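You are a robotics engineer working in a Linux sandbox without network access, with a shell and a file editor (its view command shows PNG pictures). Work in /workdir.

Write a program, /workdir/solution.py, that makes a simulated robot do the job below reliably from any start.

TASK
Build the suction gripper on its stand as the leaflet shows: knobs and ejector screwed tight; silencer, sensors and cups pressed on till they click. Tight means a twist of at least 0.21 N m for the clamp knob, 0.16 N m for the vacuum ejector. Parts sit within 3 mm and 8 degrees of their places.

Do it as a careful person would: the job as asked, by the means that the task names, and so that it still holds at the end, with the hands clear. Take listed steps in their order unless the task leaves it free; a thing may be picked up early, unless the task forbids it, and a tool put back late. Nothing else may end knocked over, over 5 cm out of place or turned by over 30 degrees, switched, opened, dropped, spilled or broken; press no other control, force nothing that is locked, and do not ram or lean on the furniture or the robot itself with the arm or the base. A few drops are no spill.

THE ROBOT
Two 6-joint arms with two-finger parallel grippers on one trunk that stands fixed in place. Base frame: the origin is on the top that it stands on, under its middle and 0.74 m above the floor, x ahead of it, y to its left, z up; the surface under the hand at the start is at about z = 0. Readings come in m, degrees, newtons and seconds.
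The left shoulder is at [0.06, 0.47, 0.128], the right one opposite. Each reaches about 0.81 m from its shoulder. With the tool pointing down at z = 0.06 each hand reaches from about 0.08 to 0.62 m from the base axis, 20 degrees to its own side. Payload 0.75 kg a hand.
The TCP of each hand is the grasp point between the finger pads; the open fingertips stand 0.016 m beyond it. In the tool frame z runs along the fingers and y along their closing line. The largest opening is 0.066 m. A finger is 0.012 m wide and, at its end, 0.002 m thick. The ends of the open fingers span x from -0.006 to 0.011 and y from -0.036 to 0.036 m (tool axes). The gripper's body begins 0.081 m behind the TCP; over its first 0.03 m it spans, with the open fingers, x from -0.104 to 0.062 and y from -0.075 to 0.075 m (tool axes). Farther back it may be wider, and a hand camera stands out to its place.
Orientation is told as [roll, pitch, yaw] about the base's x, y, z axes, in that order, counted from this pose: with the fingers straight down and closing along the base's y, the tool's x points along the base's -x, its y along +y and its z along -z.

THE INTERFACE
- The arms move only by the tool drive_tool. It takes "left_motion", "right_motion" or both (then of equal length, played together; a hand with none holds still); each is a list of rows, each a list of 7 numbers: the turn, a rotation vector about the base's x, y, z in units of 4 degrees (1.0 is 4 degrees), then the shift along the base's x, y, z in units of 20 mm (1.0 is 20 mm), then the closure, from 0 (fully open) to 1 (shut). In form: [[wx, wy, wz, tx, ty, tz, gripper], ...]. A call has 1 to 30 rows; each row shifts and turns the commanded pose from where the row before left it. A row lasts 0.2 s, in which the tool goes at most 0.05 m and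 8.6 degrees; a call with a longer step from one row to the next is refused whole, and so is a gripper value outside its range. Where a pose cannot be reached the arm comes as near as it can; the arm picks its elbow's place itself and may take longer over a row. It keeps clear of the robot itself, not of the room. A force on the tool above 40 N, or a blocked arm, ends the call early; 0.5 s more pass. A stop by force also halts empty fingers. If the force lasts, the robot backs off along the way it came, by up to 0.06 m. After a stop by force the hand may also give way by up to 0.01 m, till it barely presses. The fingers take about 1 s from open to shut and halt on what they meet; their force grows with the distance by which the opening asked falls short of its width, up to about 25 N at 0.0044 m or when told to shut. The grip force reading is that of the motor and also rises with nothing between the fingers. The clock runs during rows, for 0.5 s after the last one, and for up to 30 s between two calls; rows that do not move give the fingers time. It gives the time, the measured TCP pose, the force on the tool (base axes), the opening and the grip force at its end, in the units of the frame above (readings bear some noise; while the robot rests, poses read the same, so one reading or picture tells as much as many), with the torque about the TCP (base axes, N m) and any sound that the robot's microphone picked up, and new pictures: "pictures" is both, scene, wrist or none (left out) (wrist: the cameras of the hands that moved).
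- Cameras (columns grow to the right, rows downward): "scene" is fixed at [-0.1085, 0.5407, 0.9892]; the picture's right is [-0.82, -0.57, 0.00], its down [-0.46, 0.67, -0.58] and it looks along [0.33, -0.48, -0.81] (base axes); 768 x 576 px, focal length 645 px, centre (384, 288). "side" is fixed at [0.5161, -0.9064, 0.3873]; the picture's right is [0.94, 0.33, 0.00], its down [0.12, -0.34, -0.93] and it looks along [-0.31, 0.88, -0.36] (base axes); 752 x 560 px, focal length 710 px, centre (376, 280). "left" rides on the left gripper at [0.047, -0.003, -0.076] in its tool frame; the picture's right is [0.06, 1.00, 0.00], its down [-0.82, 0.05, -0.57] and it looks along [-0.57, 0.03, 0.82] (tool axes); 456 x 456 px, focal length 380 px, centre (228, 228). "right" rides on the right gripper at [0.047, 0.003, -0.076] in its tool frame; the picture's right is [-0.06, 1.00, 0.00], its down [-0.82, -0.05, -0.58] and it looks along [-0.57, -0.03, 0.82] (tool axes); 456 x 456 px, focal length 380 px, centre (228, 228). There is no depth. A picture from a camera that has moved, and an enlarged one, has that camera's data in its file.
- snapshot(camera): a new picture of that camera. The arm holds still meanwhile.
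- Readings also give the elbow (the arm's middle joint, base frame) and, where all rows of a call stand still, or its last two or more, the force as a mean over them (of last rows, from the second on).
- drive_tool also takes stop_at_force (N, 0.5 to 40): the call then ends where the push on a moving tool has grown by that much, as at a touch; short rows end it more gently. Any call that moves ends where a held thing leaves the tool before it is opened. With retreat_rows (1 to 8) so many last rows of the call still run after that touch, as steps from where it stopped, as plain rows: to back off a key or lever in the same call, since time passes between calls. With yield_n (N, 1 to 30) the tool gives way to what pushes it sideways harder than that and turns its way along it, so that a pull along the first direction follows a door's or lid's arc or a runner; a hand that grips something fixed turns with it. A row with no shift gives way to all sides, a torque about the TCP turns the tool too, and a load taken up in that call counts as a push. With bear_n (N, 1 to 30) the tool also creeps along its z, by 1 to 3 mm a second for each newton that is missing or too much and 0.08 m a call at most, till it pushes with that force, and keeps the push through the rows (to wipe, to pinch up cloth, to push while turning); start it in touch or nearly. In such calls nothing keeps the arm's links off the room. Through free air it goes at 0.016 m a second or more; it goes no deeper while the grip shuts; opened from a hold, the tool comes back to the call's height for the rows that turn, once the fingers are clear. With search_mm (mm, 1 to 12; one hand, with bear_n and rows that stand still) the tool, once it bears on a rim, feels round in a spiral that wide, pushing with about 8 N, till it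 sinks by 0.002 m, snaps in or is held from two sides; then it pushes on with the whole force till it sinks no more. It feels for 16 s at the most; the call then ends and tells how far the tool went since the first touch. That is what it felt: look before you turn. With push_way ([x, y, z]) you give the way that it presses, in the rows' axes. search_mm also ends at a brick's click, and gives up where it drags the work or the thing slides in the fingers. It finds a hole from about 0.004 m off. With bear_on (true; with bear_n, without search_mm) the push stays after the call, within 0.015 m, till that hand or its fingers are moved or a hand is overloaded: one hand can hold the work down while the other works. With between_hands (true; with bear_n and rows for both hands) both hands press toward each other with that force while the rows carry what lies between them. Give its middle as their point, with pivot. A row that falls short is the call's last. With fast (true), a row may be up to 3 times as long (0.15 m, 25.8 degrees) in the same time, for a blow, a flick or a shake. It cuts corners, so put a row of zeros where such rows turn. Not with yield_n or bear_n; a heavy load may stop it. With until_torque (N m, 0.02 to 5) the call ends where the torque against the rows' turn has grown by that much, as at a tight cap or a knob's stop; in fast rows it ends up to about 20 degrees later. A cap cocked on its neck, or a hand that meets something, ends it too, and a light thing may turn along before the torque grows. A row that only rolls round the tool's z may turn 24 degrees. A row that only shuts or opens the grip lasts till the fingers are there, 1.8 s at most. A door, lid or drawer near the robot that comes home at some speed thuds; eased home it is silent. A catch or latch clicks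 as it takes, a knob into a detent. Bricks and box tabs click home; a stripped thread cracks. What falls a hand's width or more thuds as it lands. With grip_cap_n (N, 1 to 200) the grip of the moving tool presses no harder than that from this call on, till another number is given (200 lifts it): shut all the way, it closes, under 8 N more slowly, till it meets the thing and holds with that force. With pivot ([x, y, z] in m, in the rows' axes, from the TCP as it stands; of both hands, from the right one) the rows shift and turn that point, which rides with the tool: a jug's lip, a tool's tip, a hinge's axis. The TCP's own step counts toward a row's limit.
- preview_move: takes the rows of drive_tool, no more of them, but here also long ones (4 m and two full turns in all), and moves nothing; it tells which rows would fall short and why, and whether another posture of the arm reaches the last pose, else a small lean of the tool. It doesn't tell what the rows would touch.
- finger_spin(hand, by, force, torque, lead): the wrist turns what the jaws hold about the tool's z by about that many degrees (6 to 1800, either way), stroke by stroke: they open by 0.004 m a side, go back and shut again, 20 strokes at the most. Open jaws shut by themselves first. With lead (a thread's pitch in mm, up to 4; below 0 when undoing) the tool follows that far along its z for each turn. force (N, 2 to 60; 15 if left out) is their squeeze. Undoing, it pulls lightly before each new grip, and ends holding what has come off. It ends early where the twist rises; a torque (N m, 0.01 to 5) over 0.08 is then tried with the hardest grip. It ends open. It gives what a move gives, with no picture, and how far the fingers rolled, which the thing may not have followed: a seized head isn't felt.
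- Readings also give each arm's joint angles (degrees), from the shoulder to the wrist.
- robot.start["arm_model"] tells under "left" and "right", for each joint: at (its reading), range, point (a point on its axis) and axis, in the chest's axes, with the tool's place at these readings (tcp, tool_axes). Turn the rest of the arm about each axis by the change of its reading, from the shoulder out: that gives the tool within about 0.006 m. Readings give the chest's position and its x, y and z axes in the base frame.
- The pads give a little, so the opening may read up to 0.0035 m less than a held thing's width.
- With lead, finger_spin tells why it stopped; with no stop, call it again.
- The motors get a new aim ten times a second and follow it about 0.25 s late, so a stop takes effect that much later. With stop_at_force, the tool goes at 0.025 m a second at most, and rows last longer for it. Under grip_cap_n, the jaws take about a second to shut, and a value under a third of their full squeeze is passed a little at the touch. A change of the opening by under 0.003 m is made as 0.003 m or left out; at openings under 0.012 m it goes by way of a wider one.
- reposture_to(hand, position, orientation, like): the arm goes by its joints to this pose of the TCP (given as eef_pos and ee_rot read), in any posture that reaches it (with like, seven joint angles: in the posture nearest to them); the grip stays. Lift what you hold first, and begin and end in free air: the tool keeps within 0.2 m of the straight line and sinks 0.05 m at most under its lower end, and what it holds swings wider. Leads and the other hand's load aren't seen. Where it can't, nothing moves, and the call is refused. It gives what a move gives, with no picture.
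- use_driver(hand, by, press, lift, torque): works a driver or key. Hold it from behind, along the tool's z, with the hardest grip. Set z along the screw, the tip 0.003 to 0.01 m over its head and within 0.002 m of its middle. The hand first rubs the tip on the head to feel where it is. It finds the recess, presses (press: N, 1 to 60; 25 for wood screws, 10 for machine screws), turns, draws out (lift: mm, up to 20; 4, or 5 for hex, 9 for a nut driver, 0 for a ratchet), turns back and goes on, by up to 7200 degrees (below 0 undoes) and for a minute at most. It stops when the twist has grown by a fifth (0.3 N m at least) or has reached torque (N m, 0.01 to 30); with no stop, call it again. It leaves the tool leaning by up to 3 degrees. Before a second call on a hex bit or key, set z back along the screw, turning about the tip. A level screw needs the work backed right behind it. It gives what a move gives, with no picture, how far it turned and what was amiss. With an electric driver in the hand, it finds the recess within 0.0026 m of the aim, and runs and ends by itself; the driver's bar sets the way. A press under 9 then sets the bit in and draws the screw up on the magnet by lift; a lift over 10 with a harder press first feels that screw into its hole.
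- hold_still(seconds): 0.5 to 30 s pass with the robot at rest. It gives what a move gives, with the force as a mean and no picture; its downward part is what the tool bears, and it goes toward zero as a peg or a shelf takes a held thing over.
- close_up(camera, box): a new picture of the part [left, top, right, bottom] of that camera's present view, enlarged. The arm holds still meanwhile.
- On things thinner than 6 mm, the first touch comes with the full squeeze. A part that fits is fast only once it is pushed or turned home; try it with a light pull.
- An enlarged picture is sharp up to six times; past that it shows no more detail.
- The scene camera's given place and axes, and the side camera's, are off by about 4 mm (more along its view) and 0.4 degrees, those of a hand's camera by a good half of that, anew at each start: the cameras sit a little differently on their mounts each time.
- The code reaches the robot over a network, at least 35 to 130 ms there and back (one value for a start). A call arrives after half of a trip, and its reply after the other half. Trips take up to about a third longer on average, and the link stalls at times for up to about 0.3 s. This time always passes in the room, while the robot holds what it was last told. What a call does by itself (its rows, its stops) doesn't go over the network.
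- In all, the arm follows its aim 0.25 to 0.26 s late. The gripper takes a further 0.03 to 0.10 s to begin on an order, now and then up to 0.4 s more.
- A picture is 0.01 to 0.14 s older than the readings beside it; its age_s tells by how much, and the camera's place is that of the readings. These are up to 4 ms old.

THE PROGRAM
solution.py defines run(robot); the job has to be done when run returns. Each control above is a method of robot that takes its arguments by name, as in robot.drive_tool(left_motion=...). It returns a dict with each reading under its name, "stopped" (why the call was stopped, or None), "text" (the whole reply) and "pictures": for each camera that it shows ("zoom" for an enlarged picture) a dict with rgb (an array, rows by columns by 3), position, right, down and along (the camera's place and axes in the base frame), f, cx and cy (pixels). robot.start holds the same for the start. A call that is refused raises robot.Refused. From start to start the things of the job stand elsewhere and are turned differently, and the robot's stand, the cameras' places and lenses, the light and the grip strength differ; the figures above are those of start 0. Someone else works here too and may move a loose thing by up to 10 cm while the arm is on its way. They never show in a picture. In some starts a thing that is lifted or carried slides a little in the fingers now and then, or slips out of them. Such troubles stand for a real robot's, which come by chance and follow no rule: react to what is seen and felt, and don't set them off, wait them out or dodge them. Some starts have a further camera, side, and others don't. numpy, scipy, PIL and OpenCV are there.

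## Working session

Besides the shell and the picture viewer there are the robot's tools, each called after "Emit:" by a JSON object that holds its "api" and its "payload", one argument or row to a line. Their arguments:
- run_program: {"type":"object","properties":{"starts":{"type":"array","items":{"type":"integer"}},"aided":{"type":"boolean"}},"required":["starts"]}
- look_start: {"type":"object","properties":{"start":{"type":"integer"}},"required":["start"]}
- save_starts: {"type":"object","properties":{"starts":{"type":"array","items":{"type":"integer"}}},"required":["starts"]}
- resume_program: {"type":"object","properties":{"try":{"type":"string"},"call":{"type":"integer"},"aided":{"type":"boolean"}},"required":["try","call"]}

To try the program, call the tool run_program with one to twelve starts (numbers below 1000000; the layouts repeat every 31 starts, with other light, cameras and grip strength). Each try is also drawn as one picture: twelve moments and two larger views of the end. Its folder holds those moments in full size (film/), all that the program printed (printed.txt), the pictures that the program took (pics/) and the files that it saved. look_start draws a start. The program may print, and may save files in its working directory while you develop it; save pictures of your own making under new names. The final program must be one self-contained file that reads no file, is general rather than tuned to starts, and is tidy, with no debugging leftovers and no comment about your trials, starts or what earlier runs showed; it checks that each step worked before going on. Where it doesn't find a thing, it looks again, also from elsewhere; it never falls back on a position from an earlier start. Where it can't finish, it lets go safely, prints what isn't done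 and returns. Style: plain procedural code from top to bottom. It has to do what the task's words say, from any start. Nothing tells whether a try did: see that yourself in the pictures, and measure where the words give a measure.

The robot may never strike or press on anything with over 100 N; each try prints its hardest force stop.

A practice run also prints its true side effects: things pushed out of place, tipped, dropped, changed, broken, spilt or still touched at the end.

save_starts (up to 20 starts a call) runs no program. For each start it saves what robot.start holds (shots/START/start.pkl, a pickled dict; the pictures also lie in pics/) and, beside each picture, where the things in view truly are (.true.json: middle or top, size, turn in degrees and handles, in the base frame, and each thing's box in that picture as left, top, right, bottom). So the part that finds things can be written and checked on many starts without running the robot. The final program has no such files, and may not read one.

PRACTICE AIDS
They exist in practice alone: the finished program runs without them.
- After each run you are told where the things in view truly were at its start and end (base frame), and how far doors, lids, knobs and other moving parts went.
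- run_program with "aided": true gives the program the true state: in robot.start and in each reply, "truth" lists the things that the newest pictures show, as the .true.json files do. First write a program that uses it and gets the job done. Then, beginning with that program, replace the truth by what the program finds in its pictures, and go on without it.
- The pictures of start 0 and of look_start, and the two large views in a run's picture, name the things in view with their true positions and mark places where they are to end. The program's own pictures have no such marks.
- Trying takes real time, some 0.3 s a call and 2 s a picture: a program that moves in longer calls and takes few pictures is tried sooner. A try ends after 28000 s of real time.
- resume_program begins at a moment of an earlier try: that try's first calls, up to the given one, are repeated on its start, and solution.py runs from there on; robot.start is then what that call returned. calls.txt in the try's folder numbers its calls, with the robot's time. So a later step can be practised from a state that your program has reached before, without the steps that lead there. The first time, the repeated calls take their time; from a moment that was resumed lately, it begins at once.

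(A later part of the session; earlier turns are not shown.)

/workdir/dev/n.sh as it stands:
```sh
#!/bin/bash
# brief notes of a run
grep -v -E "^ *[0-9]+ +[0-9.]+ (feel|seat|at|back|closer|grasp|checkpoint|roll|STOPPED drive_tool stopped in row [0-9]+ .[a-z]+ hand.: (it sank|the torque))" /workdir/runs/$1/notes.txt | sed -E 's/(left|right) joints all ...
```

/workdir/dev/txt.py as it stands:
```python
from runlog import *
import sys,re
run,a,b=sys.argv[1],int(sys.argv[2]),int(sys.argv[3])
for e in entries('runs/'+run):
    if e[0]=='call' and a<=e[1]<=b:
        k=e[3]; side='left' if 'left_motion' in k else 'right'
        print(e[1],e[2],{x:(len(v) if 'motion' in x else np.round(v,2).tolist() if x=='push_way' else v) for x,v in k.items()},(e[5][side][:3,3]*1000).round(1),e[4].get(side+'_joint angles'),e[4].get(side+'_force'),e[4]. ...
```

```bash
cd /workdir; bash dev/n.sh 016_start4 190 | tail -60; echo ======; bash dev/n.sh 016_start21 170 | sed -n '18,140p'
```

```text
    raise RuntimeError("the %s arm was stopped: %s" % (side, reply["stopped"]))
RuntimeError: the right arm was stopped: out of reach

 465  790.1 === STEP 16 cup cpu 41.055
 465  790.1 plan cup right 0 0.009 1.11 False
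 465  790.1 TROUBLE no clear way for the right arm
 467  792.9 Traceback (most recent call last):
  File "solution.py", line 2154, in build
    put_on(fetch(step), step)
           ~~~~~^^^^^^
  File "solution.py", line 2118, in fetch
    if carry_out(plan):
       ~~~~~~~~~^^^^^^
  File "solution.py", line 2089, in carry_out
    if not pick_up(plan):
           ~~~~~~~^^^^^^
  File "solution.py", line 1842, in pick_up
    view = view_from(side, backed(before, HOVER if reach(side, backed(before, HOVER)) is not None else 0.05))
  File "solution.py", line 1066, in view_from
    return hand_view(side, travel(side, T, rest=1, pictures="wrist")["pictures"][side])
                           ~~~~~~^^^^^^^^^^^^^^^^^^^^^^^^^^^^^^^^^^^
  File "solution.py", line 838, in travel
    return follow(side, route(side, inverse(side, T), room()), **options)
                        ~~~~~^^^^^^^^^^^^^^^^^^^^^^^^^^^^^^^^
  File "solution.py", line 831, in route
    raise RuntimeError("no clear way for the %s arm" % side)
RuntimeError: no clear way for the right arm

During handling of the above exception, another exception occurred:

Traceback (most recent call last):
  File "solution.py", line 2198, in run
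    try: build(step)
         ~~~~~^^^^^^
  File "solution.py", line 2158, in build
    recover()
    ~~~~~~~^^
  File "solution.py", line 2145, in recover
    let_go(side, max(opening(side), 0.02))
    ~~~~~~^^^^^^^^^^^^^^^^^^^^^^^^^^^^^^^^
  File "solution.py", line 1885, in let_go
    return hand_view(side, follow(side, path, rest=1, pictures="wrist")["pictures"][side])
                           ~~~~~~^^^^^^^^^^^^^^^^^^^^^^^^^^^^^^^^^^^^^^
  File "solution.py", line 2182, in follow
    r=_follow(side,path,rest,**o)
  File "solution.py", line 736, in follow
    raise RuntimeError("the %s arm was stopped: %s" % (side, reply["stopped"]))
RuntimeError: the right arm was stopped: out of reach

 467  792.9 Traceback (most recent call last):
  File "solution.py", line 2202, in run
    for side in SIDES: park(side)
                       ~~~~^^^^^^
  File "solution.py", line 877, in park
    follow(side, route(side, inverse(side, T), room()))
                 ~~~~~^^^^^^^^^^^^^^^^^^^^^^^^^^^^^^^^
  File "solution.py", line 831, in route
    raise RuntimeError("no clear way for the %s arm" % side)
RuntimeError: no clear way for the right arm

======
  35  104.5 === STEP 0 spine cpu 7.47
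  38  111.2 examine silencer [343.68, -341.25, 22.93] 90.008 merit 0.922 agree 0.862 moved [-0.77, 0.17, 0.41]
  38  111.2 plan cup right 0 0.009 4.8 [0.15, 0.06, 0.0]
  40  118.5 examine cup [327.36, -153.37, 24.37] 0.647 merit 0.992 agree 0.972 moved [-0.27, -0.14, 0.38]
  48  126.3 gripped 21.3 32.5 [0.7, 0.63, 0.87]
  53  134.0 down [-0.65, 1.02, 0.04] [-2.1, -7.4, 5.5]
  55  137.1 plan sensor right -110 0.005 10.51 [0.217, -0.16, 0.008]
  57  142.2 examine sensor [340.63, -201.14, 7.89] 89.991 merit 0.95 agree 0.924 moved [-1.04, 1.07, 0.42]
  59  145.0 plan ejector left 45 0.005 7.35 [0.17, 0.14, 0.0]
  62  154.8 examine ejector [185.42, -16.14, 13.97] 89.456 merit 0.789 agree 0.638 moved [0.54, 0.39, 0.56]
  67  160.5 gripped 26.6 33.1 [0.07, 0.67, 0.05]
  73  172.7 down [-0.54, 0.51, -0.36] [0.6, 1.2, 5.8]
  75  176.4 plan spine left 0 0.008 1.47 False
  76  179.5 examine spine [209.22, 342.82, 23.7] 0.156 merit 0.734 agree 0.887 moved [-0.41, 0.23, 0.38]
  81  184.8 gripped 29.6 33.3 [0.34, -0.56, 0.49]
  89  196.9 pushed 6 [0.15, -1.31, 8.73] [4.0, -7.6, 3.5] left joints allow a turn about the tool's z of: [320.0, -20.0]
  89  196.9 seen [0.26, -1.6, 9.05] 1.239
  90  202.2 pushed 6 [-0.16, -1.5, 0.23] [3.2, -6.5, 3.1]  went: [-0.0008, 0.0007, -0.0091] | it sank and bears again, or is held from two sides; the commanded pose is no
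  90  202.2 seen [-0.49, -2.84, 1.63] 3.804
  92  205.4 inspect spine 0.861 [-0.32, -0.05, 0.27] [-0.07, 0.12, -0.01] (np.float64(0.5116279069767442), np.float64(0.9090909090909091))
  92  205.4 === STEP 1 cross arm cpu 14.025
  92  205.4 plan cross arm left 0 0.006 1.52 False
  93  212.1 examine cross arm [422.25, 183.98, 25.22] 0.102 merit 0.576 agree 0.853 moved [-1.4, 0.66, -0.18]
  99  218.4 gripped 25.5 33.0 [0.85, -0.26, 1.06]
 106  231.2 pushed 6 [0.18, 0.02, 2.14] [-1.0, 1.9, 9.4] left joints allow a turn about the tool's z of: [230.0, -110.0]
 106  231.2 seen [-0.11, 0.55, 2.33] 0.326
 107  248.0 pushed 6 [-1.02, -0.0, 1.94] [1.9, -2.6, 8.0]  went: [-0.0012, -0.0002, -0.0003]
 107  248.0 seen [0.2, -0.31, 1.89] 1.11
 109  251.9 inspect cross arm 0.845 [0.41, -0.51, -0.81] [-0.25, -0.31, 0.56] (np.float64(0.5714285714285714), np.float64(1.0))
 109  251.9 === STEP 2 cross arm cpu 14.877
 109  251.9 plan cross arm left 0 0.006 6.27 [0.21, -0.02, 0.0]
 110  256.3 examine cross arm [559.42, 275.47, 24.93] 0.302 merit 0.578 agree 0.851 moved [-0.74, -1.6, -0.4]
 119  265.1 gripped 25.5 33.0 [-0.86, 1.19, 1.35]
 125  277.6 down [1.31, -0.56, 0.37] [-0.3, 1.6, 4.0]
 127  280.9 plan cross arm right 0 0.006 1.52 False
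 129  290.9 examine cross arm [208.12, -20.22, 25.12] 0.274 merit 0.909 agree 0.869 moved [-1.88, -0.22, -0.38]
 138  299.5 gripped 25.5 32.8 [0.13, 0.45, 1.86]
 146  313.8 pushed 6 [0.42, 0.47, 2.51] [-0.8, -0.3, 7.9] right joints allow a turn about the tool's z of: [120.0, -230.0]
 146  313.8 seen [0.66, 0.03, 2.72] 0.511
 147  330.6 pushed 6 [-2.53, -0.43, 2.89] [2.4, -1.5, 2.5]  went: [-0.0031, -0.0003, 0.0001]
 147  330.6 seen [0.07, -0.28, 2.81] 0.469
 148  347.9 pushed 6 [2.69, -0.19, 2.32] [-1.4, 0.5, 4.5]  went: [0.0022, -0.0005, -0.0002]
 148  347.9 seen [0.98, 0.07, 2.52] 1.171
 158  361.1 pushed 6 [0.84, 0.6, 12.63] [-0.7, 0.8, 1.2] right joints allow a turn about the tool's z of: [110.0, -230.0]
 158  361.1 seen [0.96, 0.33, 12.76] 0.262
 159  366.1 pushed 6 [-0.87, -0.73, 2.9] [-0.3, -0.2, 4.1]  went: [-0.0018, -0.0013, -0.0084] | it sank and bears again, or is held from two sides; the commanded pose is 
 159  366.1 seen [-0.47, -0.42, 3.13] 0.675
 160  383.6 pushed 6 [2.12, 0.54, 2.68] [-1.7, 3.7, 2.3]  went: [0.0023, 0.0005, -0.0004]
 160  383.6 seen [0.57, 0.21, 2.62] 2.28
 168  394.9 pushed 6 [-0.17, 0.72, 11.15] [0.0, -0.3, 2.5] right joints allow a turn about the tool's z of: [120.0, -230.0]
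 168  394.9 seen [0.25, 0.25, 11.47] 0.334
 169  405.8 pushed 6 [-0.68, -0.8, 2.84] [2.4, 2.2, 6.1]  went: [-0.0009, -0.0013, -0.0086] | it sank and bears again, or is held from two sides; the commanded pose is no
 169  405.8 seen [-0.35, -0.7, 3.05] 0.355
 170  422.6 pushed 6 [0.22, 0.42, 2.62] [1.0, -1.9, 5.1]  went: [0.0005, 0.0014, -0.0003]
 170  422.6 seen [0.65, -0.08, 2.41] 0.875
 171  424.7 TROUBLE the cross arm does not go on its seat
 176  434.8 down [-0.4, 0.15, 0.39] [0.3, 0.8, 9.7]
 178  437.7 plan cross arm right 0 0.006 1.57 False
 179  438.8 examine cross arm [190.78, -160.76, 25.2] 0.126 merit 0.9 agree 0.854 moved [0.19, -0.0, -0.16]
 187  446.9 gripped 25.5 33.0 [0.43, 0.35, 0.03]
 194  461.9 pushed 6 [-0.17, -0.26, 0.7] [0.0, -0.5, 6.4] right joints allow a turn about the tool's z of: [120.0, -230.0]
 194  461.9 seen [0.24, -0.2, 0.98] 0.242
 196  464.8 inspect cross arm 0.824 [-0.5, 0.55, -0.81] [0.04, 0.04, -0.77] (np.float64(0.7142857142857143), np.float64(1.0))
 196  464.8 === STEP 3 knob cpu 18.776
 196  464.8 plan knob left 0 0.008 1.16 False
 199  471.9 examine knob [233.98, 186.48, 10.9] 0.032 merit 0.824 agree 0.736 moved [-0.26, 0.32, 0.47]
 205  478.4 gripped 28.9 32.6 [-0.24, 0.19, 0.67]
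 217  491.2 pushed 6 [0.58, -0.07, 7.66] [0.0, 0.5, 5.1] left joints allow a turn about the tool's z of: [170.0, -170.0]
 218  491.2 seen [0.58, 0.24, 7.6] 0.329
 269  583.4 tighten 3.693 True 28.1 0.004
 272  586.3 inspect knob 0.34 [-1.69, 0.58, -0.91] [2.32, 2.51, 11.39] (np.float64(1.0), np.float64(1.0))
 272  586.3 === STEP 4 knob cpu 20.172
 272  586.3 plan knob left 0 0.008 6.66 [0.19, 0.02, 0.0]
 274  590.7 examine knob [337.47, 149.88, 10.44] 0.04 merit 0.908 agree 0.798 moved [0.05, -0.84, 0.4]
 279  596.6 gripped 28.9 33.0 [0.77, -0.33, 0.06]
 284  604.4 down [-0.72, 0.03, 0.09] [0.0, -0.9, 7.8]
 286  607.5 plan knob right 0 0.008 1.17 False
 289  619.2 examine knob [190.16, 19.65, 10.41] 0.215 merit 0.81 agree 0.741 moved [-0.56, 0.16, 0.28]
 297  627.5 gripped 28.9 32.8 [0.77, 0.5, 1.24]
 309  640.4 pushed 6 [-0.53, 0.11, 7.48] [0.6, 1.1, 5.1] right joints allow a turn about the tool's z of: [160.0, -180.0]
 310  640.4 seen [-0.85, -0.5, 7.67] 0.149
 366  733.0 tighten 9.188 True 28.1 0.084
 369  735.7 inspect knob 0.706 [0.38, 0.23, 0.08] [0.1, 0.17, 14.92] (np.float64(1.0), np.float64(1.0))
 369  735.7 === STEP 5 ejector cpu 22.569
 369  735.7 plan ejector left 0 0.011 5.7 [0.19, 0.02, 0.0]
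 372  747.4 examine ejector [170.06, 139.78, 19.39] 0.35 merit 0.795 agree 0.68 moved [-0.46, 0.24, 0.36]
 378  754.0 gripped 27.0 32.6 [0.62, 0.18, 0.37]
 383  762.2 down [-0.12, 0.43, 0.73] [0.9, -0.8, 6.4]
 385  765.5 plan ejector right 0 0.011 1.16 False
 388  775.9 examine ejector [189.16, 19.59, 18.76] 0.354 merit 0.78 agree 0.614 moved [-0.58, -0.11, -0.29]
 395  783.4 gripped 27.0 33.2 [0.29, -0.03, 0.82]
 405  795.1 pushed 6 [1.87, 3.03, 10.48] [-0.7, -2.5, 7.1] right joints allow a turn about the tool's z of: [170.0, -170.0]
 406  795.1 seen [1.09, 1.42, 10.24] 8.609
 407  801.6 pushed 6 [0.18, -0.28, 6.48] [-0.9, -0.4, 0.8]  went: [-0.0009, -0.0015, -0.0037] | it sank and bears again, or is held from two sides; the commanded pose is 
 408  801.6 seen [-0.0, -0.51, 6.82] 6.114
 451  885.6 tighten 34.022 False 27.0 -0.409
 452  888.9 STOPPED drive_tool stopped in row 8 (right hand): the held thing left the tool; the commanded pose is now the measured one
 452  888.9 TROUBLE the ejector slipped out of the hand
 452  888.9 === STEP 6 silencer cpu 25.56
 452  888.9 plan silencer right 45 0.005 3.01 False
 454  895.1 examine silencer [343.96, -341.03, 22.81] 90.08 merit 0.937 agree 0.882 moved [0.28, 0.22, -0.12]
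 459  900.5 gripped 17.1 33.1 [-0.06, 0.57, 0.77]
 472  918.4 pushed 6 [-0.98, -0.59, -9.01] [3.6, 10.0, 4.4] right joints allow a turn about the tool's z of: [240.0, -100.0]
 473  918.4 seen [-0.99, -0.6, -8.98] 0.17
 474  920.6 pushed 10 [-1.03, -0.64, -9.09] [3.0, 6.7, 11.3] right joints allow a turn about the tool's z of: [240.0, -100.0]
 475  920.6 seen [-1.02, -0.64, -9.09] 1.431
 476  922.9 pushed 15 [-0.91, -0.53, -9.28] [2.4, 5.9, 16.1] right joints allow a turn about the tool's z of: [240.0, -100.0]
 477  922.9 seen [-0.9, -0.53, -9.27] 2.262
 478  925.2 pushed 21 [-4.13, -5.25, -33.18] [0.1, 0.8, 2.7] right joints allow a turn about the tool's z of: [240.0, -100.0]
 479  925.2 seen [-6.44, -6.77, -35.92] 6.943
 480  927.5 pushed 30 [-4.84, -3.91, -66.25] [-1.9, 1.4, 21.0] right joints allow a turn about the tool's z of: [230.0, -110.0]
 481  927.5 seen [-3.71, -3.08, -65.08] 8.139
 484  930.6 inspect silencer 0.098 [-0.77, -0.34, 1.57] [-0.27, 0.23, 0.04] (np.float64(0.4), np.float64(0.0))
 484  930.6 === STEP 7 sensor cpu 27.318
 484  930.6 plan sensor right 90 0.005 9.79 [0.197, -0.18, 0.008]
 487  939.0 plan sensor right 60 0.005 4.83 False
 490  947.6 plan sensor right 60 0.005 5.04 False
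 493  953.9 plan sensor right 60 0.005 4.74 False
 496  960.3 plan sensor right 60 0.005 5.16 False
 498  964.0 plan sensor right 90 0.005 9.78 [0.197, -0.18, 0.008]
 500  969.3 examine sensor [70.84, -280.82, 8.45] 89.989 merit 0.96 agree 0.948 moved [2.22, 0.6, 0.94]
 505  974.7 gripped 14.4 33.2 [-0.07, 0.34, 1.3]
 510  983.9 down [-1.27, -0.22, -0.23] [1.6, 0.3, 14.1]
```

```bash
cd /workdir; ls runs/016_start0 | head -50; ls start0 start0/pics; ls runs; ls tmp
```

```text
calls.txt
cp_100.pkl
cp_102.pkl
cp_121.pkl
cp_179.pkl
cp_22.pkl
cp_221.pkl
cp_280.pkl
cp_314.pkl
cp_358.pkl
cp_380.pkl
cp_391.pkl
cp_413.pkl
cp_424.pkl
cp_450.pkl
cp_461.pkl
cp_498.pkl
cp_501.pkl
cp_591.pkl
cp_594.pkl
cp_61.pkl
cp_615.pkl
cp_618.pkl
cp_63.pkl
cp_699.pkl
cp_702.pkl
cp_726.pkl
cp_737.pkl
cp_759.pkl
cp_770.pkl
cp_791.pkl
cp_80.pkl
cp_802.pkl
cp_82.pkl
cp_824.pkl
film
film.png
log.pkl
notes.txt
pics
printed.txt
solution.py
start0:
pics

start0/pics:
000_left.json
000_left.png
000_right.json
000_right.png
000_scene.json
000_scene.png
000_side.json
000_side.png
003_start1
004_start1
004_start2
004_start3
004_start4
004_start5
004_start6
005_start0
005_start1
005_start8
006_start1
006_start7
007_start0
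007_start15
007_start2
007_start24
007_start27
007_start3
008_start0
008_start11
008_start4
009_start0
009_start4
010_start4
011_start4
012_start1
012_start2
012_start3
012_start4
013_start0
013_start1
014_start12
015_start12
016_start0
016_start21
016_start24
016_start4
a.png
b.png
cp_352.pkl
cp_70.pkl
det.png
feat0.pkl
feat1.pkl
log.pkl
m1.png
m2.png
m3.png
marks.pkl
mk.py
notes.txt
p0.txt
p1.txt
p2.txt
sight.pkl
standfit.pkl
standfit2.pkl
stands.pkl
t.py
t2.py
t3.py
table.txt
```

```bash
cd /workdir; grep -n -v -E "^ *(File|~|\^|    )" runs/016_start4/notes.txt | grep -v -E " (feel|seat|at|back|closer|grasp|checkpoint|roll) " | sed -E 's/(left|right) joints allow[^|]*\|?//' | cut -c1-170 | sed -n '19,110p'
```

```text
19:  31   95.2 === STEP 0 spine cpu 6.335
20:  33   99.4 examine silencer [298.12, 175.02, 20.7] 89.719 merit 0.881 agree 0.839 moved [-0.25, 0.69, 0.08]
21:  35  100.7 examine silencer [298.08, 175.03, 20.52] 89.699 merit 0.896 agree 0.847 moved [-0.05, 0.01, -0.18]
22:  37  106.9 examine silencer [298.56, 174.72, 20.4] 88.97 merit 0.896 agree 0.764 moved [0.48, -0.31, -0.13]
23:  37  106.9 plan cup right 0 0.009 4.69 [0.13, -0.12, 0.0]
24:  40  119.8 examine cup [260.7, 69.38, 23.91] 3.253 merit 0.946 agree 0.959 moved [-0.13, -0.04, -0.14]
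27:  49  130.0 gripped 21.1 32.1 [-0.41, 0.71, 0.95]
30:  54  137.3 down [1.49, 0.22, -0.1] [-0.6, -1.1, 6.4]
31:  56  141.0 plan cup left 0 0.009 4.74 [0.07, 0.14, 0.0]
32:  59  152.2 examine cup [252.34, -3.11, 23.54] 0.285 merit 0.954 agree 0.918 moved [-0.37, 0.23, -0.4]
35:  68  162.0 gripped 20.5 31.6 [-0.17, -2.3, 3.38]
38:  73  169.6 down [-0.31, -0.27, 0.59] [1.6, -0.2, 10.0]
39:  75  172.8 plan silencer left 90 0.004 10.01 [0.404, 0.23, 0.009]
40:  77  178.0 examine silencer [297.95, 174.62, 20.7] 90.016 merit 0.851 agree 0.794 moved [-0.61, -0.1, 0.3]
43:  82  183.9 gripped 16.8 31.9 [0.2, 0.28, 0.53]
46:  87  191.7 down [0.45, -0.78, 0.08] [-1.0, 0.6, 4.9]
47:  89  194.7 plan spine left 0 0.008 1.2 False
48:  90  197.6 examine spine [141.1, 170.55, 23.39] 0.017 merit 0.658 agree 0.809 moved [-0.42, 0.54, 0.35]
51:  96  203.8 gripped 29.7 32.2 [0.44, 0.26, 0.19]
60: 104  215.1 pushed 6 [-0.05, -0.34, -0.34] [-0.8, 0.4, 8.0] 
63: 104  215.1 seen [-0.12, -0.35, -0.26] 0.195
64: 104  215.1 checkpoint
65: 106  218.0 inspect spine 0.835 [0.03, -0.98, 0.39] [0.04, -0.01, -0.3] (np.float64(0.5116279069767442), np.float64(1.0))
66: 106  218.0 checkpoint
67: 106  218.0 === STEP 1 cross arm cpu 17.856
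68: 106  218.0 plan cross arm left 0 0.006 1.43 False
69: 107  222.3 examine cross arm [354.48, 451.22, 25.5] 0.106 merit 0.896 agree 0.85 moved [0.26, -0.13, 0.01]
72: 113  229.1 gripped 25.4 31.8 [1.21, -0.18, 1.33]
80: 120  240.8 pushed 6 [-0.19, -0.29, 1.4] [-1.9, 1.4, 14.8] 
83: 120  240.8 seen [0.43, 0.19, 1.63] 0.482
84: 120  240.8 checkpoint
85: 122  243.9 inspect cross arm 0.833 [-0.34, -0.59, -0.28] [0.23, 0.09, -0.85] (np.float64(0.7142857142857143), np.float64(1.0))
86: 122  243.9 checkpoint
87: 122  243.9 === STEP 2 cross arm cpu 18.663
88: 122  243.9 plan cross arm left 0 0.006 1.75 False
89: 123  245.6 examine cross arm [305.82, 294.86, 25.57] 0.139 merit 0.905 agree 0.864 moved [0.01, -0.36, 0.52]
92: 128  251.5 gripped 25.4 32.2 [1.45, 0.33, 0.68]
101: 136  264.7 pushed 6 [1.41, -3.15, 24.49] [0.6, -2.2, 9.7] 
104: 136  264.7 seen [1.48, -2.73, 24.54] 0.542
105: 137  271.9 STOPPED drive_tool stopped in row 2 (left hand): it sank and bears again, or is held from two sides; the commanded pose is now the measured one
106: 137  271.9 pushed 6 [2.17, -1.32, 10.77] [0.3, -0.9, 1.3]  the left tool went since the first touch: [0.0007, 0.0015, -0.014] | stopped in row 2 (left hand): it sank
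109: 137  271.9 seen [1.47, -1.14, 10.73] 0.52
110: 138  280.8 STOPPED drive_tool stopped in row 2 (left hand): it sank and bears again, or is held from two sides; the commanded pose is now the measured one
111: 138  280.8 pushed 6 [-0.47, 0.48, 0.62] [0.7, -0.8, 2.1]  the left tool went since the first touch: [-0.0022, 0.0017, -0.0101] | stopped in row 2 (left hand): it san
114: 138  280.8 seen [0.75, -0.15, 0.94] 1.551
115: 138  280.8 checkpoint
116: 140  283.7 inspect cross arm 0.807 [-0.59, -0.86, -0.77] [0.11, -0.03, -0.38] (np.float64(0.7142857142857143), np.float64(1.0))
117: 140  283.7 checkpoint
118: 140  283.7 === STEP 3 knob cpu 19.755
119: 140  283.7 plan knob left 0 0.008 1.16 False
120: 142  288.4 examine knob [342.21, 535.42, 10.55] 0.394 merit 0.884 agree 0.756 moved [0.12, -0.04, 0.51]
123: 150  296.8 gripped 28.7 32.7 [2.18, 0.11, 1.69]
131: 159  308.8 pushed 6 [0.1, -0.35, 7.08] [-0.1, -1.2, 3.6] 
134: 160  308.8 seen [0.28, -0.35, 7.24] 0.222
135: 160  308.8 checkpoint
150: 210  395.2 STOPPED drive_tool stopped in row 11 (left hand): the torque grew by the amount asked; the commanded pose is now the measured one
153: 216  402.8 STOPPED drive_tool stopped in row 4 (left hand): the torque grew by the amount asked; the commanded pose is now the measured one
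154: 216  402.8 tighten 2.431 True 28.1 0.003
155: 219  405.9 inspect knob 0.817 [-0.24, 0.76, 0.34] [-0.32, -0.12, 44.06] (np.float64(1.0), np.float64(1.0))
156: 219  405.9 checkpoint
157: 219  405.9 === STEP 4 knob cpu 21.237
158: 219  405.9 plan knob left 0 0.008 1.19 False
159: 221  411.5 examine knob [459.0, 294.02, 10.47] 0.279 merit 0.755 agree 0.656 moved [-0.12, 0.03, 0.49]
162: 227  418.6 gripped 28.7 32.3 [0.05, -0.25, 0.08]
172: 238  432.1 pushed 6 [0.16, -0.37, 6.8] [0.9, -0.2, 4.8] 
175: 239  432.1 seen [0.29, -0.52, 7.09] 0.155
176: 239  432.1 checkpoint
191: 289  517.7 STOPPED drive_tool stopped in row 13 (left hand): the torque grew by the amount asked; the commanded pose is now the measured one
194: 296  527.6 STOPPED drive_tool stopped in row 6 (left hand): the torque grew by the amount asked; the commanded pose is now the measured one
195: 296  527.6 tighten 4.479 True 28.1 0.003
196: 299  530.6 inspect knob 0.31 [0.4, 1.01, 0.17] [1.92, -1.04, 4.88] (np.float64(1.0), np.float64(1.0))
197: 299  530.6 checkpoint
198: 299  530.6 === STEP 5 ejector cpu 22.748
199: 299  530.6 plan ejector left -45 0.008 6.65 [0.45, 0.16, 0.0]
200: 302  538.9 examine ejector [433.73, 169.83, 14.35] 90.686 merit 0.793 agree 0.608 moved [0.34, -0.46, 1.07]
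203: 308  545.7 gripped 27.1 31.9 [-2.03, 0.61, -0.45]
206: 313  556.1 down [0.89, 0.13, 0.76] [-6.8, 6.3, 3.8]
207: 315  558.9 plan ejector left 0 0.011 1.13 False
208: 317  564.4 examine ejector [448.6, 159.82, 18.15] 0.348 merit 0.763 agree 0.577 moved [-3.58, 0.15, -0.5]
211: 323  571.7 gripped 26.7 32.5 [0.01, -0.87, 1.0]
222: 335  585.1 pushed 6 [0.44, -1.37, 5.29] [-1.3, 2.6, 0.9] 
225: 336  585.1 seen [0.18, -1.27, 5.2] 0.462
226: 336  585.1 checkpoint
237: 372  648.2 STOPPED drive_tool stopped in row 6 (left hand): the torque grew by the amount asked; the commanded pose is now the measured one
240: 379  657.9 STOPPED drive_tool stopped in row 9 (left hand): the torque grew by the amount asked; the commanded pose is now the measured one
241: 379  657.9 tighten 10.366 True 26.7 0.007
242: 382  660.7 inspect ejector 0.629 [-0.92, 0.39, -0.13] [0.36, 0.12, -0.01] (np.float64(1.0), np.float64(0.9411764705882353))
243: 382  660.7 checkpoint
244: 382  660.7 === STEP 6 silencer cpu 24.947
245: 382  660.7 plan silencer left 45 0.005 2.74 False
246: 385  673.7 examine silencer [405.25, 243.72, 9.01] 90.355 merit 0.892 agree 0.828 moved [0.6, -0.46, 0.58]
249: 390  679.9 gripped 16.8 31.8 [0.23, 0.57, 0.86]
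```

```bash
cd /workdir; python3 dev/txt.py 016_start21 448 452 | cut -c1-1200; grep -n -E "^ *(4[0-5][0-9]) " runs/016_start21/notes.txt | cut -c1-150 | tail -45
```

```text
448 drive_tool {'right_motion': 2} [324.  -39.9  79.4] [54.9, 34.3, 0.0, 67.7, 9.1, 82.1, -113.0] [4.7, 5.1, -0.7] 0.0418 
449 drive_tool {'right_motion': 1} [324.  -39.9  81. ] [54.9, 34.1, 0.0, 67.7, 9.1, 82.1, -113.0] [3.9, 7.2, -1.1] 0.0418 
450 drive_tool {'right_motion': 1} [324.7 -40.7  80.8] [54.9, 34.1, 0.0, 67.7, 8.8, 82.2, -112.9] [5.7, 8.4, 0.1] 0.0266 
451 drive_tool {'right_motion': 24, 'until_torque': 0.3} [322.  -38.7  82.2] [55.6, 34.0, 0.0, 67.5, 7.9, 82.3, -79.0] [0.7, 2.5, -4.4] 0.027 
452 drive_tool {'right_motion': 11, 'until_torque': 0.12} [305.2 -35.1  90.9] [57.3, 35.6, 0.0, 63.2, 8.2, 89.0, 84.7] [-2.9, -4.6, -1.3] 0.0 stopped in row 8 (right hand): the held thing left the tool; the commanded pose is now the measured one
296: 401  789.7 feel ejector agree 0.656 shift [0.28, -0.01, -0.43] turn [0.12, -0.88, 0.01]
297: 401  789.7 seat 0.91 105 [-0.04, 0.42, -0.22] [-0.08, -0.07, -0.87]
298: 402  790.8 at 3.5 [-0.0, -0.61, 17.52] 0.236
299: 403  791.7 at 2.0 [0.06, -0.54, 14.1] 0.166
300: 404  792.7 at 1.5 [0.05, -0.34, 14.0] 0.166
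301: 405  795.1 pushed 6 [1.87, 3.03, 10.48] [-0.7, -2.5, 7.1] right joints allow a turn about the tool's z of: [170.0, -170.0]
302: 406  795.1 feel ejector agree 0.638 shift [-0.53, -0.03, -0.25] turn [-0.27, 9.33, 0.05]
303: 406  795.1 seat 0.965 94 [-0.18, 0.46, -0.27] [-0.07, -0.06, -0.89]
304: 406  795.1 seen [1.09, 1.42, 10.24] 8.609
305: 407  801.6 STOPPED drive_tool stopped in row 2 (right hand): it sank and bears again, or is held from two sides; the commanded pose is now the me
306: 407  801.6 pushed 6 [0.18, -0.28, 6.48] [-0.9, -0.4, 0.8] right joints allow a turn about the tool's z of: [170.0, -170.0] | the right tool went 
307: 408  801.6 feel ejector agree 0.639 shift [0.98, -0.01, -0.19] turn [0.02, -3.19, 0.01]
308: 408  801.6 seat 0.864 105 [-0.08, 0.53, -0.26] [-0.06, -0.05, -0.87]
309: 408  801.6 seen [-0.0, -0.51, 6.82] 6.114
310: 408  801.6 checkpoint
311: 409  803.8 roll 159.021 6.219 [-0.18, 0.47, 8.59] 27.0 0.015
312: 411  808.0 back [2.57, -0.41, -1.11]
313: 416  816.5 roll 301.125 5.09 [-1.27, 0.85, 7.39] 27.4 -0.026
314: 418  820.8 back [2.02, -0.5, -3.03]
315: 423  830.8 roll 299.001 3.969 [-1.35, 0.33, 4.59] 27.4 -0.038
316: 425  835.2 back [0.44, -0.54, -5.54]
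317: 430  844.0 roll 299.175 2.847 [-1.15, 0.94, 3.34] 27.4 -0.052
318: 432  848.5 back [-0.48, -0.91, -6.46]
319: 437  857.6 roll 298.786 1.726 [-1.3, 0.4, 0.36] 27.4 -0.03
320: 439  861.9 back [3.03, -2.96, -6.47]
321: 444  869.5 STOPPED drive_tool stopped in row 11 (right hand): the torque grew by the amount asked; the commanded pose is now the measured one
322: 444  869.5 roll 206.183 0.953 [-4.01, -0.57, 7.06] 27.0 0.174
323: 446  872.6 back [-0.74, -3.26, 8.77]
324: 451  885.6 tighten 34.022 False 27.0 -0.409
325: 452  888.9 STOPPED drive_tool stopped in row 8 (right hand): the held thing left the tool; the commanded pose is now the measured one
326: 452  888.9 TROUBLE the ejector slipped out of the hand
327: 452  888.9 checkpoint
328: 452  888.9 === STEP 6 silencer cpu 25.56
329: 452  888.9 plan silencer right 45 0.005 3.01 False
330: 454  895.1 examine silencer [343.96, -341.03, 22.81] 90.08 merit 0.937 agree 0.882 moved [0.28, 0.22, -0.12]
331: 455  896.6 closer 0.932 [0.08, 0.11, -0.44] (np.float64(1.0), np.float64(0.4166666666666667))
332: 458  899.5 grasp miss [0.35, 0.23, -0.16] [0.8, 0.6, 2.0]
333: 459  900.5 gripped 17.1 33.1 [-0.06, 0.57, 0.77]
```

View /workdir/runs/016_start0/film.png

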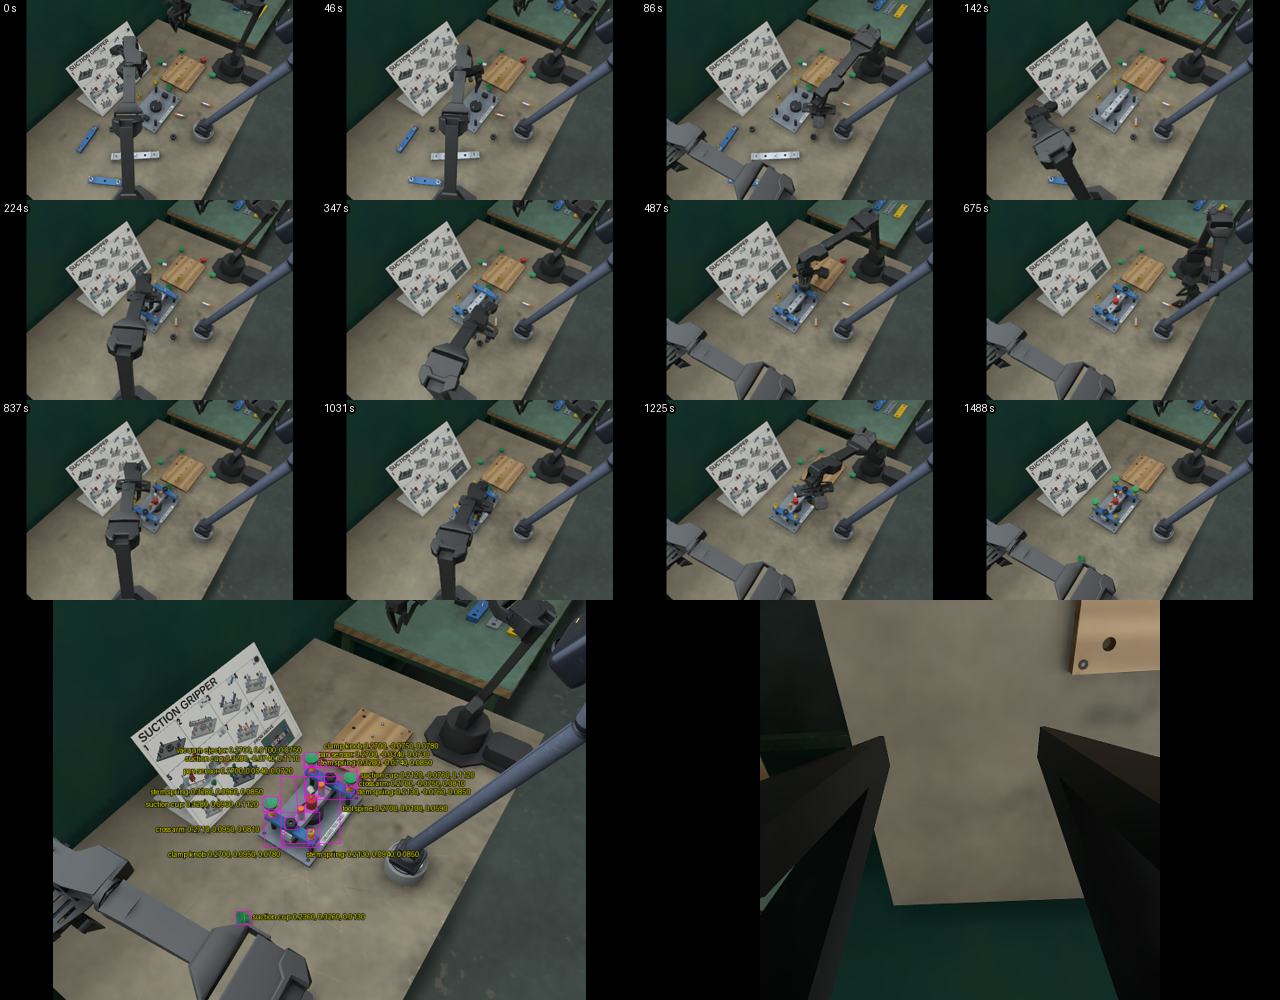

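```bash
cd /workdir; grep -H SOUND runs/01[0-6]*/notes.txt runs/00[89]*/notes.txt | cut -c1-150; echo; grep -n -v -E "^ *(File|~|\^|    )" runs/016_start4/notes.txt | grep -v -E " (feel|seat|at|back|closer|grasp|checkpoint|roll) " | sed -E 's/(left|right) joints allow[^|]*\|?//' | cut -c1-170 | sed -n '111,160p'
```

```text
runs/016_start0/notes.txt: 418  726.9 SOUND drive_tool heard snap
runs/016_start0/notes.txt: 796 1419.3 SOUND drive_tool heard snap
runs/016_start21/notes.txt: 540 1023.2 SOUND drive_tool heard snap
runs/016_start24/notes.txt: 457  856.1 SOUND drive_tool heard snap
runs/016_start24/notes.txt: 521  975.9 SOUND drive_tool heard snap
runs/016_start4/notes.txt: 405  702.4 SOUND drive_tool heard snap
runs/016_start4/notes.txt: 445  762.7 SOUND drive_tool heard snap

258: 401  697.6 pushed 6 [-0.4, -0.71, 0.01] [-0.5, -2.0, 11.2] 
261: 402  697.6 seen [-0.77, -0.66, 0.05] 0.242
262: 402  697.6 checkpoint
263: 403  700.0 pushed 10 [-0.75, -0.92, 0.02] [-0.9, 0.0, 11.8] 
266: 404  700.0 seen [-0.76, -0.91, 0.04] 0.337
267: 405  702.4 SOUND drive_tool heard snap
268: 405  702.4 pushed 15 [-0.96, -0.49, -0.8] [-1.2, -1.9, 14.8]  heard: snap
271: 406  702.4 seen [-0.97, -0.49, -0.79] 0.527
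272: 407  704.8 pushed 21 [-0.98, -0.49, -0.93] [-1.4, -1.1, 22.7] 
275: 408  704.8 seen [-0.96, -0.49, -0.93] 0.452
276: 409  707.2 pushed 30 [-1.16, -0.65, -1.29] [-2.4, -1.2, 30.6] 
279: 410  707.2 seen [-1.04, -0.43, -1.11] 0.42
280: 413  710.2 inspect silencer 0.427 [-0.75, -0.42, 1.16] [1.53, -1.32, -0.12] (np.float64(1.0), np.float64(0.9444444444444444))
281: 413  710.2 checkpoint
282: 413  710.2 === STEP 7 sensor cpu 27.346
283: 413  710.2 plan sensor right 60 0.004 5.38 False
284: 416  720.5 examine sensor [393.34, -46.07, 8.38] 90.118 merit 0.936 agree 0.914 moved [0.05, -0.74, 0.94]
287: 422  727.2 gripped 14.9 31.6 [-0.58, -1.88, -0.75]
298: 435  747.7 pushed 6 [0.0, 1.85, 10.25] [-1.6, -1.6, 7.2] 
301: 436  747.7 seen [-0.27, 0.59, 10.28] 0.375
302: 437  753.1 STOPPED drive_tool stopped in row 2 (right hand): it sank and bears again, or is held from two sides; the commanded pose is now the measured one
303: 437  753.1 pushed 6 [0.84, 0.17, 0.84] [-0.9, -2.3, 0.8]  the right tool went since the first touch: [0.0006, -0.0009, -0.0099] | stopped in row 2 (right hand): it s
306: 438  753.1 seen [0.09, -0.41, 0.92] 0.299
307: 438  753.1 checkpoint
308: 439  755.5 pushed 10 [1.53, 0.29, 0.85] [-3.2, -4.8, 9.6] 
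311: 440  755.5 seen [0.6, -0.31, 0.91] 0.476
312: 441  757.9 pushed 15 [3.01, 0.49, 0.29] [-4.0, -11.0, 15.8] 
315: 442  757.9 seen [-0.01, -0.67, 0.55] 4.388
316: 443  760.3 pushed 21 [0.88, -0.12, 0.35] [-5.6, -12.3, 20.4] 
319: 444  760.3 seen [0.02, -0.92, 0.59] 5.392
320: 445  762.7 SOUND drive_tool heard snap
321: 445  762.7 pushed 30 [5.46, 0.55, -17.64] [-4.3, -16.6, 23.5]  heard: snap
324: 446  762.7 seen [5.46, 0.55, -17.64] 4.639
325: 449  765.9 inspect sensor 0 [0.0, 0.0, 0.0] [0.0, 0.0, 0.0] (0.0, 0.0)
326: 449  765.9 checkpoint
327: 449  765.9 === STEP 8 sensor cpu 30.148
328: 449  765.9 plan sensor right -90 0.005 10.27 [0.417, -0.117, 0.008]
329: 449  765.9 TROUBLE no clear way for the right arm
330: 451  769.7 Traceback (most recent call last):
350:RuntimeError: no clear way for the right arm
351:
352:During handling of the above exception, another exception occurred:
353:
354:Traceback (most recent call last):
371:RuntimeError: the right arm was stopped: out of reach
372:
373: 451  769.7 checkpoint
374: 451  769.7 checkpoint
375: 451  769.7 === STEP 9 spring cpu 32.015
376: 451  769.7 plan spring left 0 0.009 1.19 False
```

```bash
cd /workdir; bash dev/n.sh 016_start24 150 | grep -v -E "^ *(File|~|\^|    )" | sed -E 's/(left|right) joints allow.*//' | awk '/STEP 5/{f=1} f' | head -120
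```

```text
 292  598.4 === STEP 5 ejector cpu 16.059
 292  598.4 plan ejector right 45 0.008 7.59 [0.15, -0.02, 0.0]
 295  607.1 examine ejector [504.09, -265.5, 14.68] 89.51 merit 0.796 agree 0.67 moved [-0.48, -0.54, 1.21]
 300  612.7 gripped 27.0 33.4 [-0.82, -0.35, 0.6]
 306  628.3 down [0.23, -0.6, -0.11] [0.3, -0.1, 4.1]
 308  631.5 plan ejector left 0 0.011 1.12 False
 312  646.3 examine ejector [149.8, -18.92, 19.0] 0.442 merit 0.798 agree 0.672 moved [0.7, 0.08, 0.22]
 320  654.6 gripped 26.6 33.4 [0.09, -0.41, 1.22]
 331  666.9 pushed 6 [-0.55, 0.33, 5.77] [1.0, -0.7, 6.6]  stops so far: 1
 332  666.9 seen [-0.69, -0.28, 5.41] 0.346
 375  738.7 tighten 34.574 False 26.6 -0.285
 380  747.9 STOPPED drive_tool stopped in row 8 (left hand): the arm was blocked (hand on something outside); the commanded pose is now the measured o
 380  747.9 TROUBLE the left arm was stopped: stopped in row 8 (left hand): the arm was blocked (hand on something outside); the commanded pose is now
 382  750.9 === STEP 6 silencer cpu 18.34
 382  750.9 plan silencer right -52 0.005 2.77 False
 385  759.2 examine silencer [373.15, -226.65, 23.12] 89.83 merit 0.926 agree 0.856 moved [-0.27, -0.24, 0.24]
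 392  766.2 gripped 17.0 32.9 [-0.32, 0.17, -0.65]
 403  781.0 pushed 6 [0.03, -1.93, -5.65] [0.3, 1.6, 3.0]  stops so far: 2
 404  781.0 seen [0.12, -1.82, -5.54] 0.506
 405  783.3 pushed 10 [-0.16, -3.02, -33.51] [-1.4, -2.0, 5.9]  stops so far: 2
 406  783.3 seen [-0.11, -2.93, -33.48] 1.165
 407  785.6 pushed 15 [-0.06, -3.59, -33.64] [-5.2, -11.3, 16.8]  stops so far: 2
 408  785.6 seen [-0.16, -3.68, -33.64] 2.106
 409  788.2 pushed 21 [-0.12, -4.05, -33.75] [-10.0, -19.8, 21.6]  stops so far: 2
 410  788.2 seen [-0.24, -4.12, -33.8] 2.889
 411  789.7 STOPPED drive_tool stopped in row 5 (right hand): the force on the tool passed its limit at 41 N (the readings are from after the stop); t
 411  789.7 pushed 30 [0.32, -4.32, -34.22] [0.4, -0.3, 1.4]  stops so far: 3, the hardest at 41 N | stopped in row 5 (right hand): the force on the t
 412  789.7 seen [0.33, -4.01, -33.95] 3.679
 415  792.6 inspect silencer 0.273 [0.17, 0.17, 0.18] [0.49, 0.03, -0.04] (0.0, 0.0)
 415  792.6 === STEP 7 sensor cpu 20.387
 415  792.6 plan sensor right 90 0.005 9.84 [0.15, -0.106, 0.008]
 417  798.7 examine sensor [144.01, -82.64, 7.89] 90.064 merit 0.96 agree 0.946 moved [0.15, -0.19, 0.43]
 424  805.8 gripped 14.6 32.5 [-0.34, -0.13, 1.56]
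 429  813.8 down [-0.48, 0.16, -0.22] [-0.6, -2.5, 11.9]
 431  818.0 plan sensor right -52 0.005 2.8 False
 433  825.6 examine sensor [153.26, -80.31, 8.01] 90.061 merit 0.567 agree 0.947 moved [0.55, -0.08, 0.45]
 439  832.4 gripped 14.7 33.0 [-0.61, 0.25, 0.22]
 451  849.2 pushed 6 [-0.05, 0.48, 1.44] [-1.2, -1.4, 5.3]  stops so far: 3, the hardest at 41 N
 452  849.2 seen [-0.3, 0.48, 1.18] 0.656
 453  851.5 pushed 10 [0.79, 0.93, 0.96] [-3.3, -3.4, 11.9]  stops so far: 3, the hardest at 41 N
 454  851.5 seen [0.15, 0.65, 1.14] 0.203
 455  853.8 pushed 15 [2.38, 1.67, 0.72] [-3.5, -7.6, 16.4]  stops so far: 3, the hardest at 41 N
 456  853.8 seen [0.16, 0.58, 0.88] 2.782
 457  856.1 SOUND drive_tool heard snap
 457  856.1 pushed 21 [1.57, 0.98, 0.02] [-7.6, -12.8, 21.7]  heard: snap | stops so far: 3, the hardest at 41 N
 458  856.1 seen [-0.43, -0.1, 0.39] 4.815
 459  858.5 pushed 30 [3.53, 0.99, -7.83] [-7.8, -16.8, 27.4]  stops so far: 3, the hardest at 41 N
 460  858.5 seen [-0.13, 0.01, -11.63] 3.846
 463  862.0 inspect sensor 0.94 [-0.01, 0.01, -0.24] [0.01, -0.44, 0.03] (0.0, 0.0)
 463  862.0 === STEP 8 sensor cpu 25.665
 463  862.0 plan sensor right -90 0.005 9.84 [0.457, -0.197, 0.008]
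 465  867.8 examine sensor [477.31, -88.52, 8.52] 89.799 merit 0.922 agree 0.899 moved [1.21, 1.17, 1.03]
 471  874.4 gripped 14.6 33.5 [0.06, 0.22, 0.86]
 476  882.5 down [-0.21, -0.4, -0.91] [1.3, 0.3, 10.6]
 478  886.3 plan sensor right 45 0.005 2.8 False
 481  895.1 examine sensor [486.68, -255.84, 8.42] 89.871 merit 0.758 agree 0.59 moved [20.4, -34.06, 0.39]
 481  895.1 plan sensor right 45 0.005 3.03 False
 484  906.3 examine sensor [466.63, -221.99, 8.67] 89.852 merit 0.782 agree 0.967 moved [-20.05, 33.85, 0.25]
 484  906.3 plan sensor right 45 0.005 2.8 False
 487  917.3 examine sensor [486.71, -256.02, 8.5] 89.82 merit 0.767 agree 0.594 moved [20.08, -34.03, -0.18]
 487  917.3 plan sensor right 45 0.005 3.02 False
 490  928.5 examine sensor [466.44, -222.24, 8.43] 89.819 merit 0.783 agree 0.972 moved [-20.27, 33.78, -0.07]
 490  928.5 plan sensor right 45 0.005 2.8 False
 493  939.5 examine sensor [466.85, -221.42, 8.75] 90.06 merit 0.456 agree 0.891 moved [0.41, 0.82, 0.33]
 502  948.1 gripped 14.7 33.0 [0.43, 0.22, 0.6]
 515  969.0 pushed 6 [-0.47, 0.18, 1.31] [3.9, 3.0, 12.4]  stops so far: 3, the hardest at 41 N
 516  969.0 seen [0.88, 0.39, 1.17] 1.268
 517  971.3 pushed 10 [0.91, 0.44, 1.17] [2.7, 1.7, 11.4]  stops so far: 3, the hardest at 41 N
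 518  971.3 seen [0.86, 0.44, 1.17] 1.254
 519  973.6 pushed 15 [1.06, 0.83, 0.92] [3.6, -0.4, 16.1]  stops so far: 3, the hardest at 41 N
 520  973.6 seen [0.76, 0.42, 1.05] 1.386
 521  975.9 SOUND drive_tool heard snap
 521  975.9 pushed 21 [0.29, 1.01, -0.11] [-0.5, -4.7, 21.7]  heard: snap | stops so far: 3, the hardest at 41 N
 522  975.9 seen [-14.5, 8.69, 1.88] 18.301
 523  978.2 pushed 30 [-14.55, 9.26, 1.84] [-1.2, -10.8, 32.1]  stops so far: 3, the hardest at 41 N
 524  978.2 seen [-14.78, 9.96, 1.25] 19.004
 527  981.3 inspect sensor 0.855 [0.72, 0.81, -0.97] [-0.37, 1.42, 0.01] (0.0, 0.0)
 527  981.3 === STEP 9 spring cpu 36.003
 527  981.3 plan spring left -35 0.009 2.21 False
 530  993.6 examine spring [204.64, -194.32, 17.74] 4.43 merit 0.75 agree 0.468 moved [-0.48, 4.84, 4.76]
 536 1000.3 gripped 15.8 33.2 [-0.82, 0.22, -0.06]
 544 1012.9 pushed 6 [1.24, 1.5, 25.04] [1.1, 0.2, 1.5]  stops so far: 3, the hardest at 41 N
 545 1012.9 seen [-0.95, 3.72, 25.83] 4.502
 546 1022.9 pushed 6 [-4.2, 7.0, 15.36] [-1.5, 1.3, 0.6]  went: [-0.0034, 0.0034, -0.0052] | stops so far: 3, the hardest at 41 N | it sank and bears 
 547 1022.9 seen [-2.33, 6.23, 15.09] 2.278
 548 1031.2 pushed 6 [-0.77, 5.25, 6.76] [-1.9, 1.2, -0.6]  went: [0.0001, 0.0006, -0.0081] | stops so far: 3, the hardest at 41 N | it sank and bears
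 549 1031.2 seen [-1.25, 4.04, 6.86] 1.373
 561 1045.4 pushed 6 [2.41, 2.19, 32.31] [1.9, 1.6, 1.2]  stops so far: 3, the hardest at 41 N
 562 1045.4 seen [2.29, 2.47, 32.34] 1.157
 563 1053.7 pushed 6 [3.26, 4.94, 24.32] [-2.5, 0.9, -0.6]  went: [0.0014, 0.0023, -0.0079] | stops so far: 3, the hardest at 41 N | it sank and bears
 564 1053.7 seen [3.27, 5.15, 24.38] 1.465
 565 1070.8 pushed 6 [6.87, 5.22, 15.0] [-1.0, 3.7, 2.4]  went: [0.0038, 0.0002, -0.0097] | stops so far: 3, the hardest at 41 N
 566 1070.8 seen [6.59, 4.97, 15.05] 0.355
 578 1084.8 pushed 6 [-3.59, -6.44, 35.35] [2.0, -1.4, 1.5]  stops so far: 3, the hardest at 41 N
 579 1084.8 seen [-5.23, -6.78, 35.25] 1.066
 580 1087.8 pushed 6 [-6.13, -8.79, 27.09] [-0.2, 0.3, -0.9]  went: [-0.0005, -0.0014, -0.0077] | stops so far: 3, the hardest at 41 N | it sank and b
 581 1087.8 seen [-5.95, -9.07, 27.08] 1.227
 582 1094.3 pushed 6 [-4.6, -9.99, 1.21] [-2.3, 0.4, 1.8]  went: [0.0007, -0.0007, -0.0245] | stops so far: 3, the hardest at 41 N | it sank and bears
 583 1094.3 seen [-3.24, -9.31, 1.31] 1.424
 584 1096.8 TROUBLE the spring does not go on its seat
 589 1103.5 down [-2.21, 0.18, -2.26] [1.8, 0.4, 10.2]
 591 1107.3 plan spring left 0 0.009 1.14 False
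 593 1112.8 examine spring [450.37, 156.99, 14.82] 0.411 merit 0.699 agree 0.608 moved [-0.29, 0.96, 2.16]
 601 1120.9 gripped 15.8 33.1 [0.6, 1.4, 0.96]
 610 1133.1 pushed 6 [-0.21, 2.02, 13.92] [0.4, 0.9, 7.7]  stops so far: 3, the hardest at 41 N
 611 1133.1 seen [-0.68, 2.67, 14.14] 3.581
 612 1138.3 pushed 6 [-1.19, 3.1, 3.13] [-2.5, 2.7, -1.5]  went: [-0.0004, 0.0004, -0.0108] | stops so far: 3, the hardest at 41 N | it sank and bears
 613 1138.3 seen [-0.63, 2.66, 2.74] 1.36
 614 1155.8 pushed 6 [-0.57, 3.63, 1.91] [0.2, -3.7, 10.6]  went: [-0.0008, 0.0016, -0.0005] | stops so far: 3, the hardest at 41 N
 615 1155.8 seen [-0.23, 3.46, 1.32] 0.935
 623 1167.0 pushed 6 [0.67, -1.13, 36.78] [-0.6, -0.6, 9.6]  stops so far: 3, the hardest at 41 N
 624 1167.0 seen [0.47, -0.99, 36.98] 0.379
 625 1175.3 pushed 6 [-1.92, 3.67, 3.22] [-2.3, 2.5, -1.6]  went: [-0.002, 0.0044, -0.034] | stops so far: 3, the hardest at 41 N | it sank and bears 
 626 1175.3 seen [-1.85, 3.76, 2.84] 1.358
 627 1192.8 pushed 6 [-0.35, 3.08, 2.01] [1.6, -10.9, 7.2]  went: [0.0006, 0.0006, -0.0004] | stops so far: 3, the hardest at 41 N
 628 1192.8 seen [0.01, 2.91, 1.17] 0.393
 631 1196.6 inspect spring 0.441 [1.1, -0.02, -1.36] [-0.32, 1.53, 0.02] (np.float64(0.71875), np.float64(0.8695652173913043))
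 631 1196.6 === STEP 10 spring cpu 43.328
 631 1196.6 plan spring right -35 0.009 2.3 False
 634 1205.9 examine spring [307.15, -152.99, 28.68] 1.068 merit 0.774 agree 0.605 moved [-2.03, -0.32, 1.63]
```

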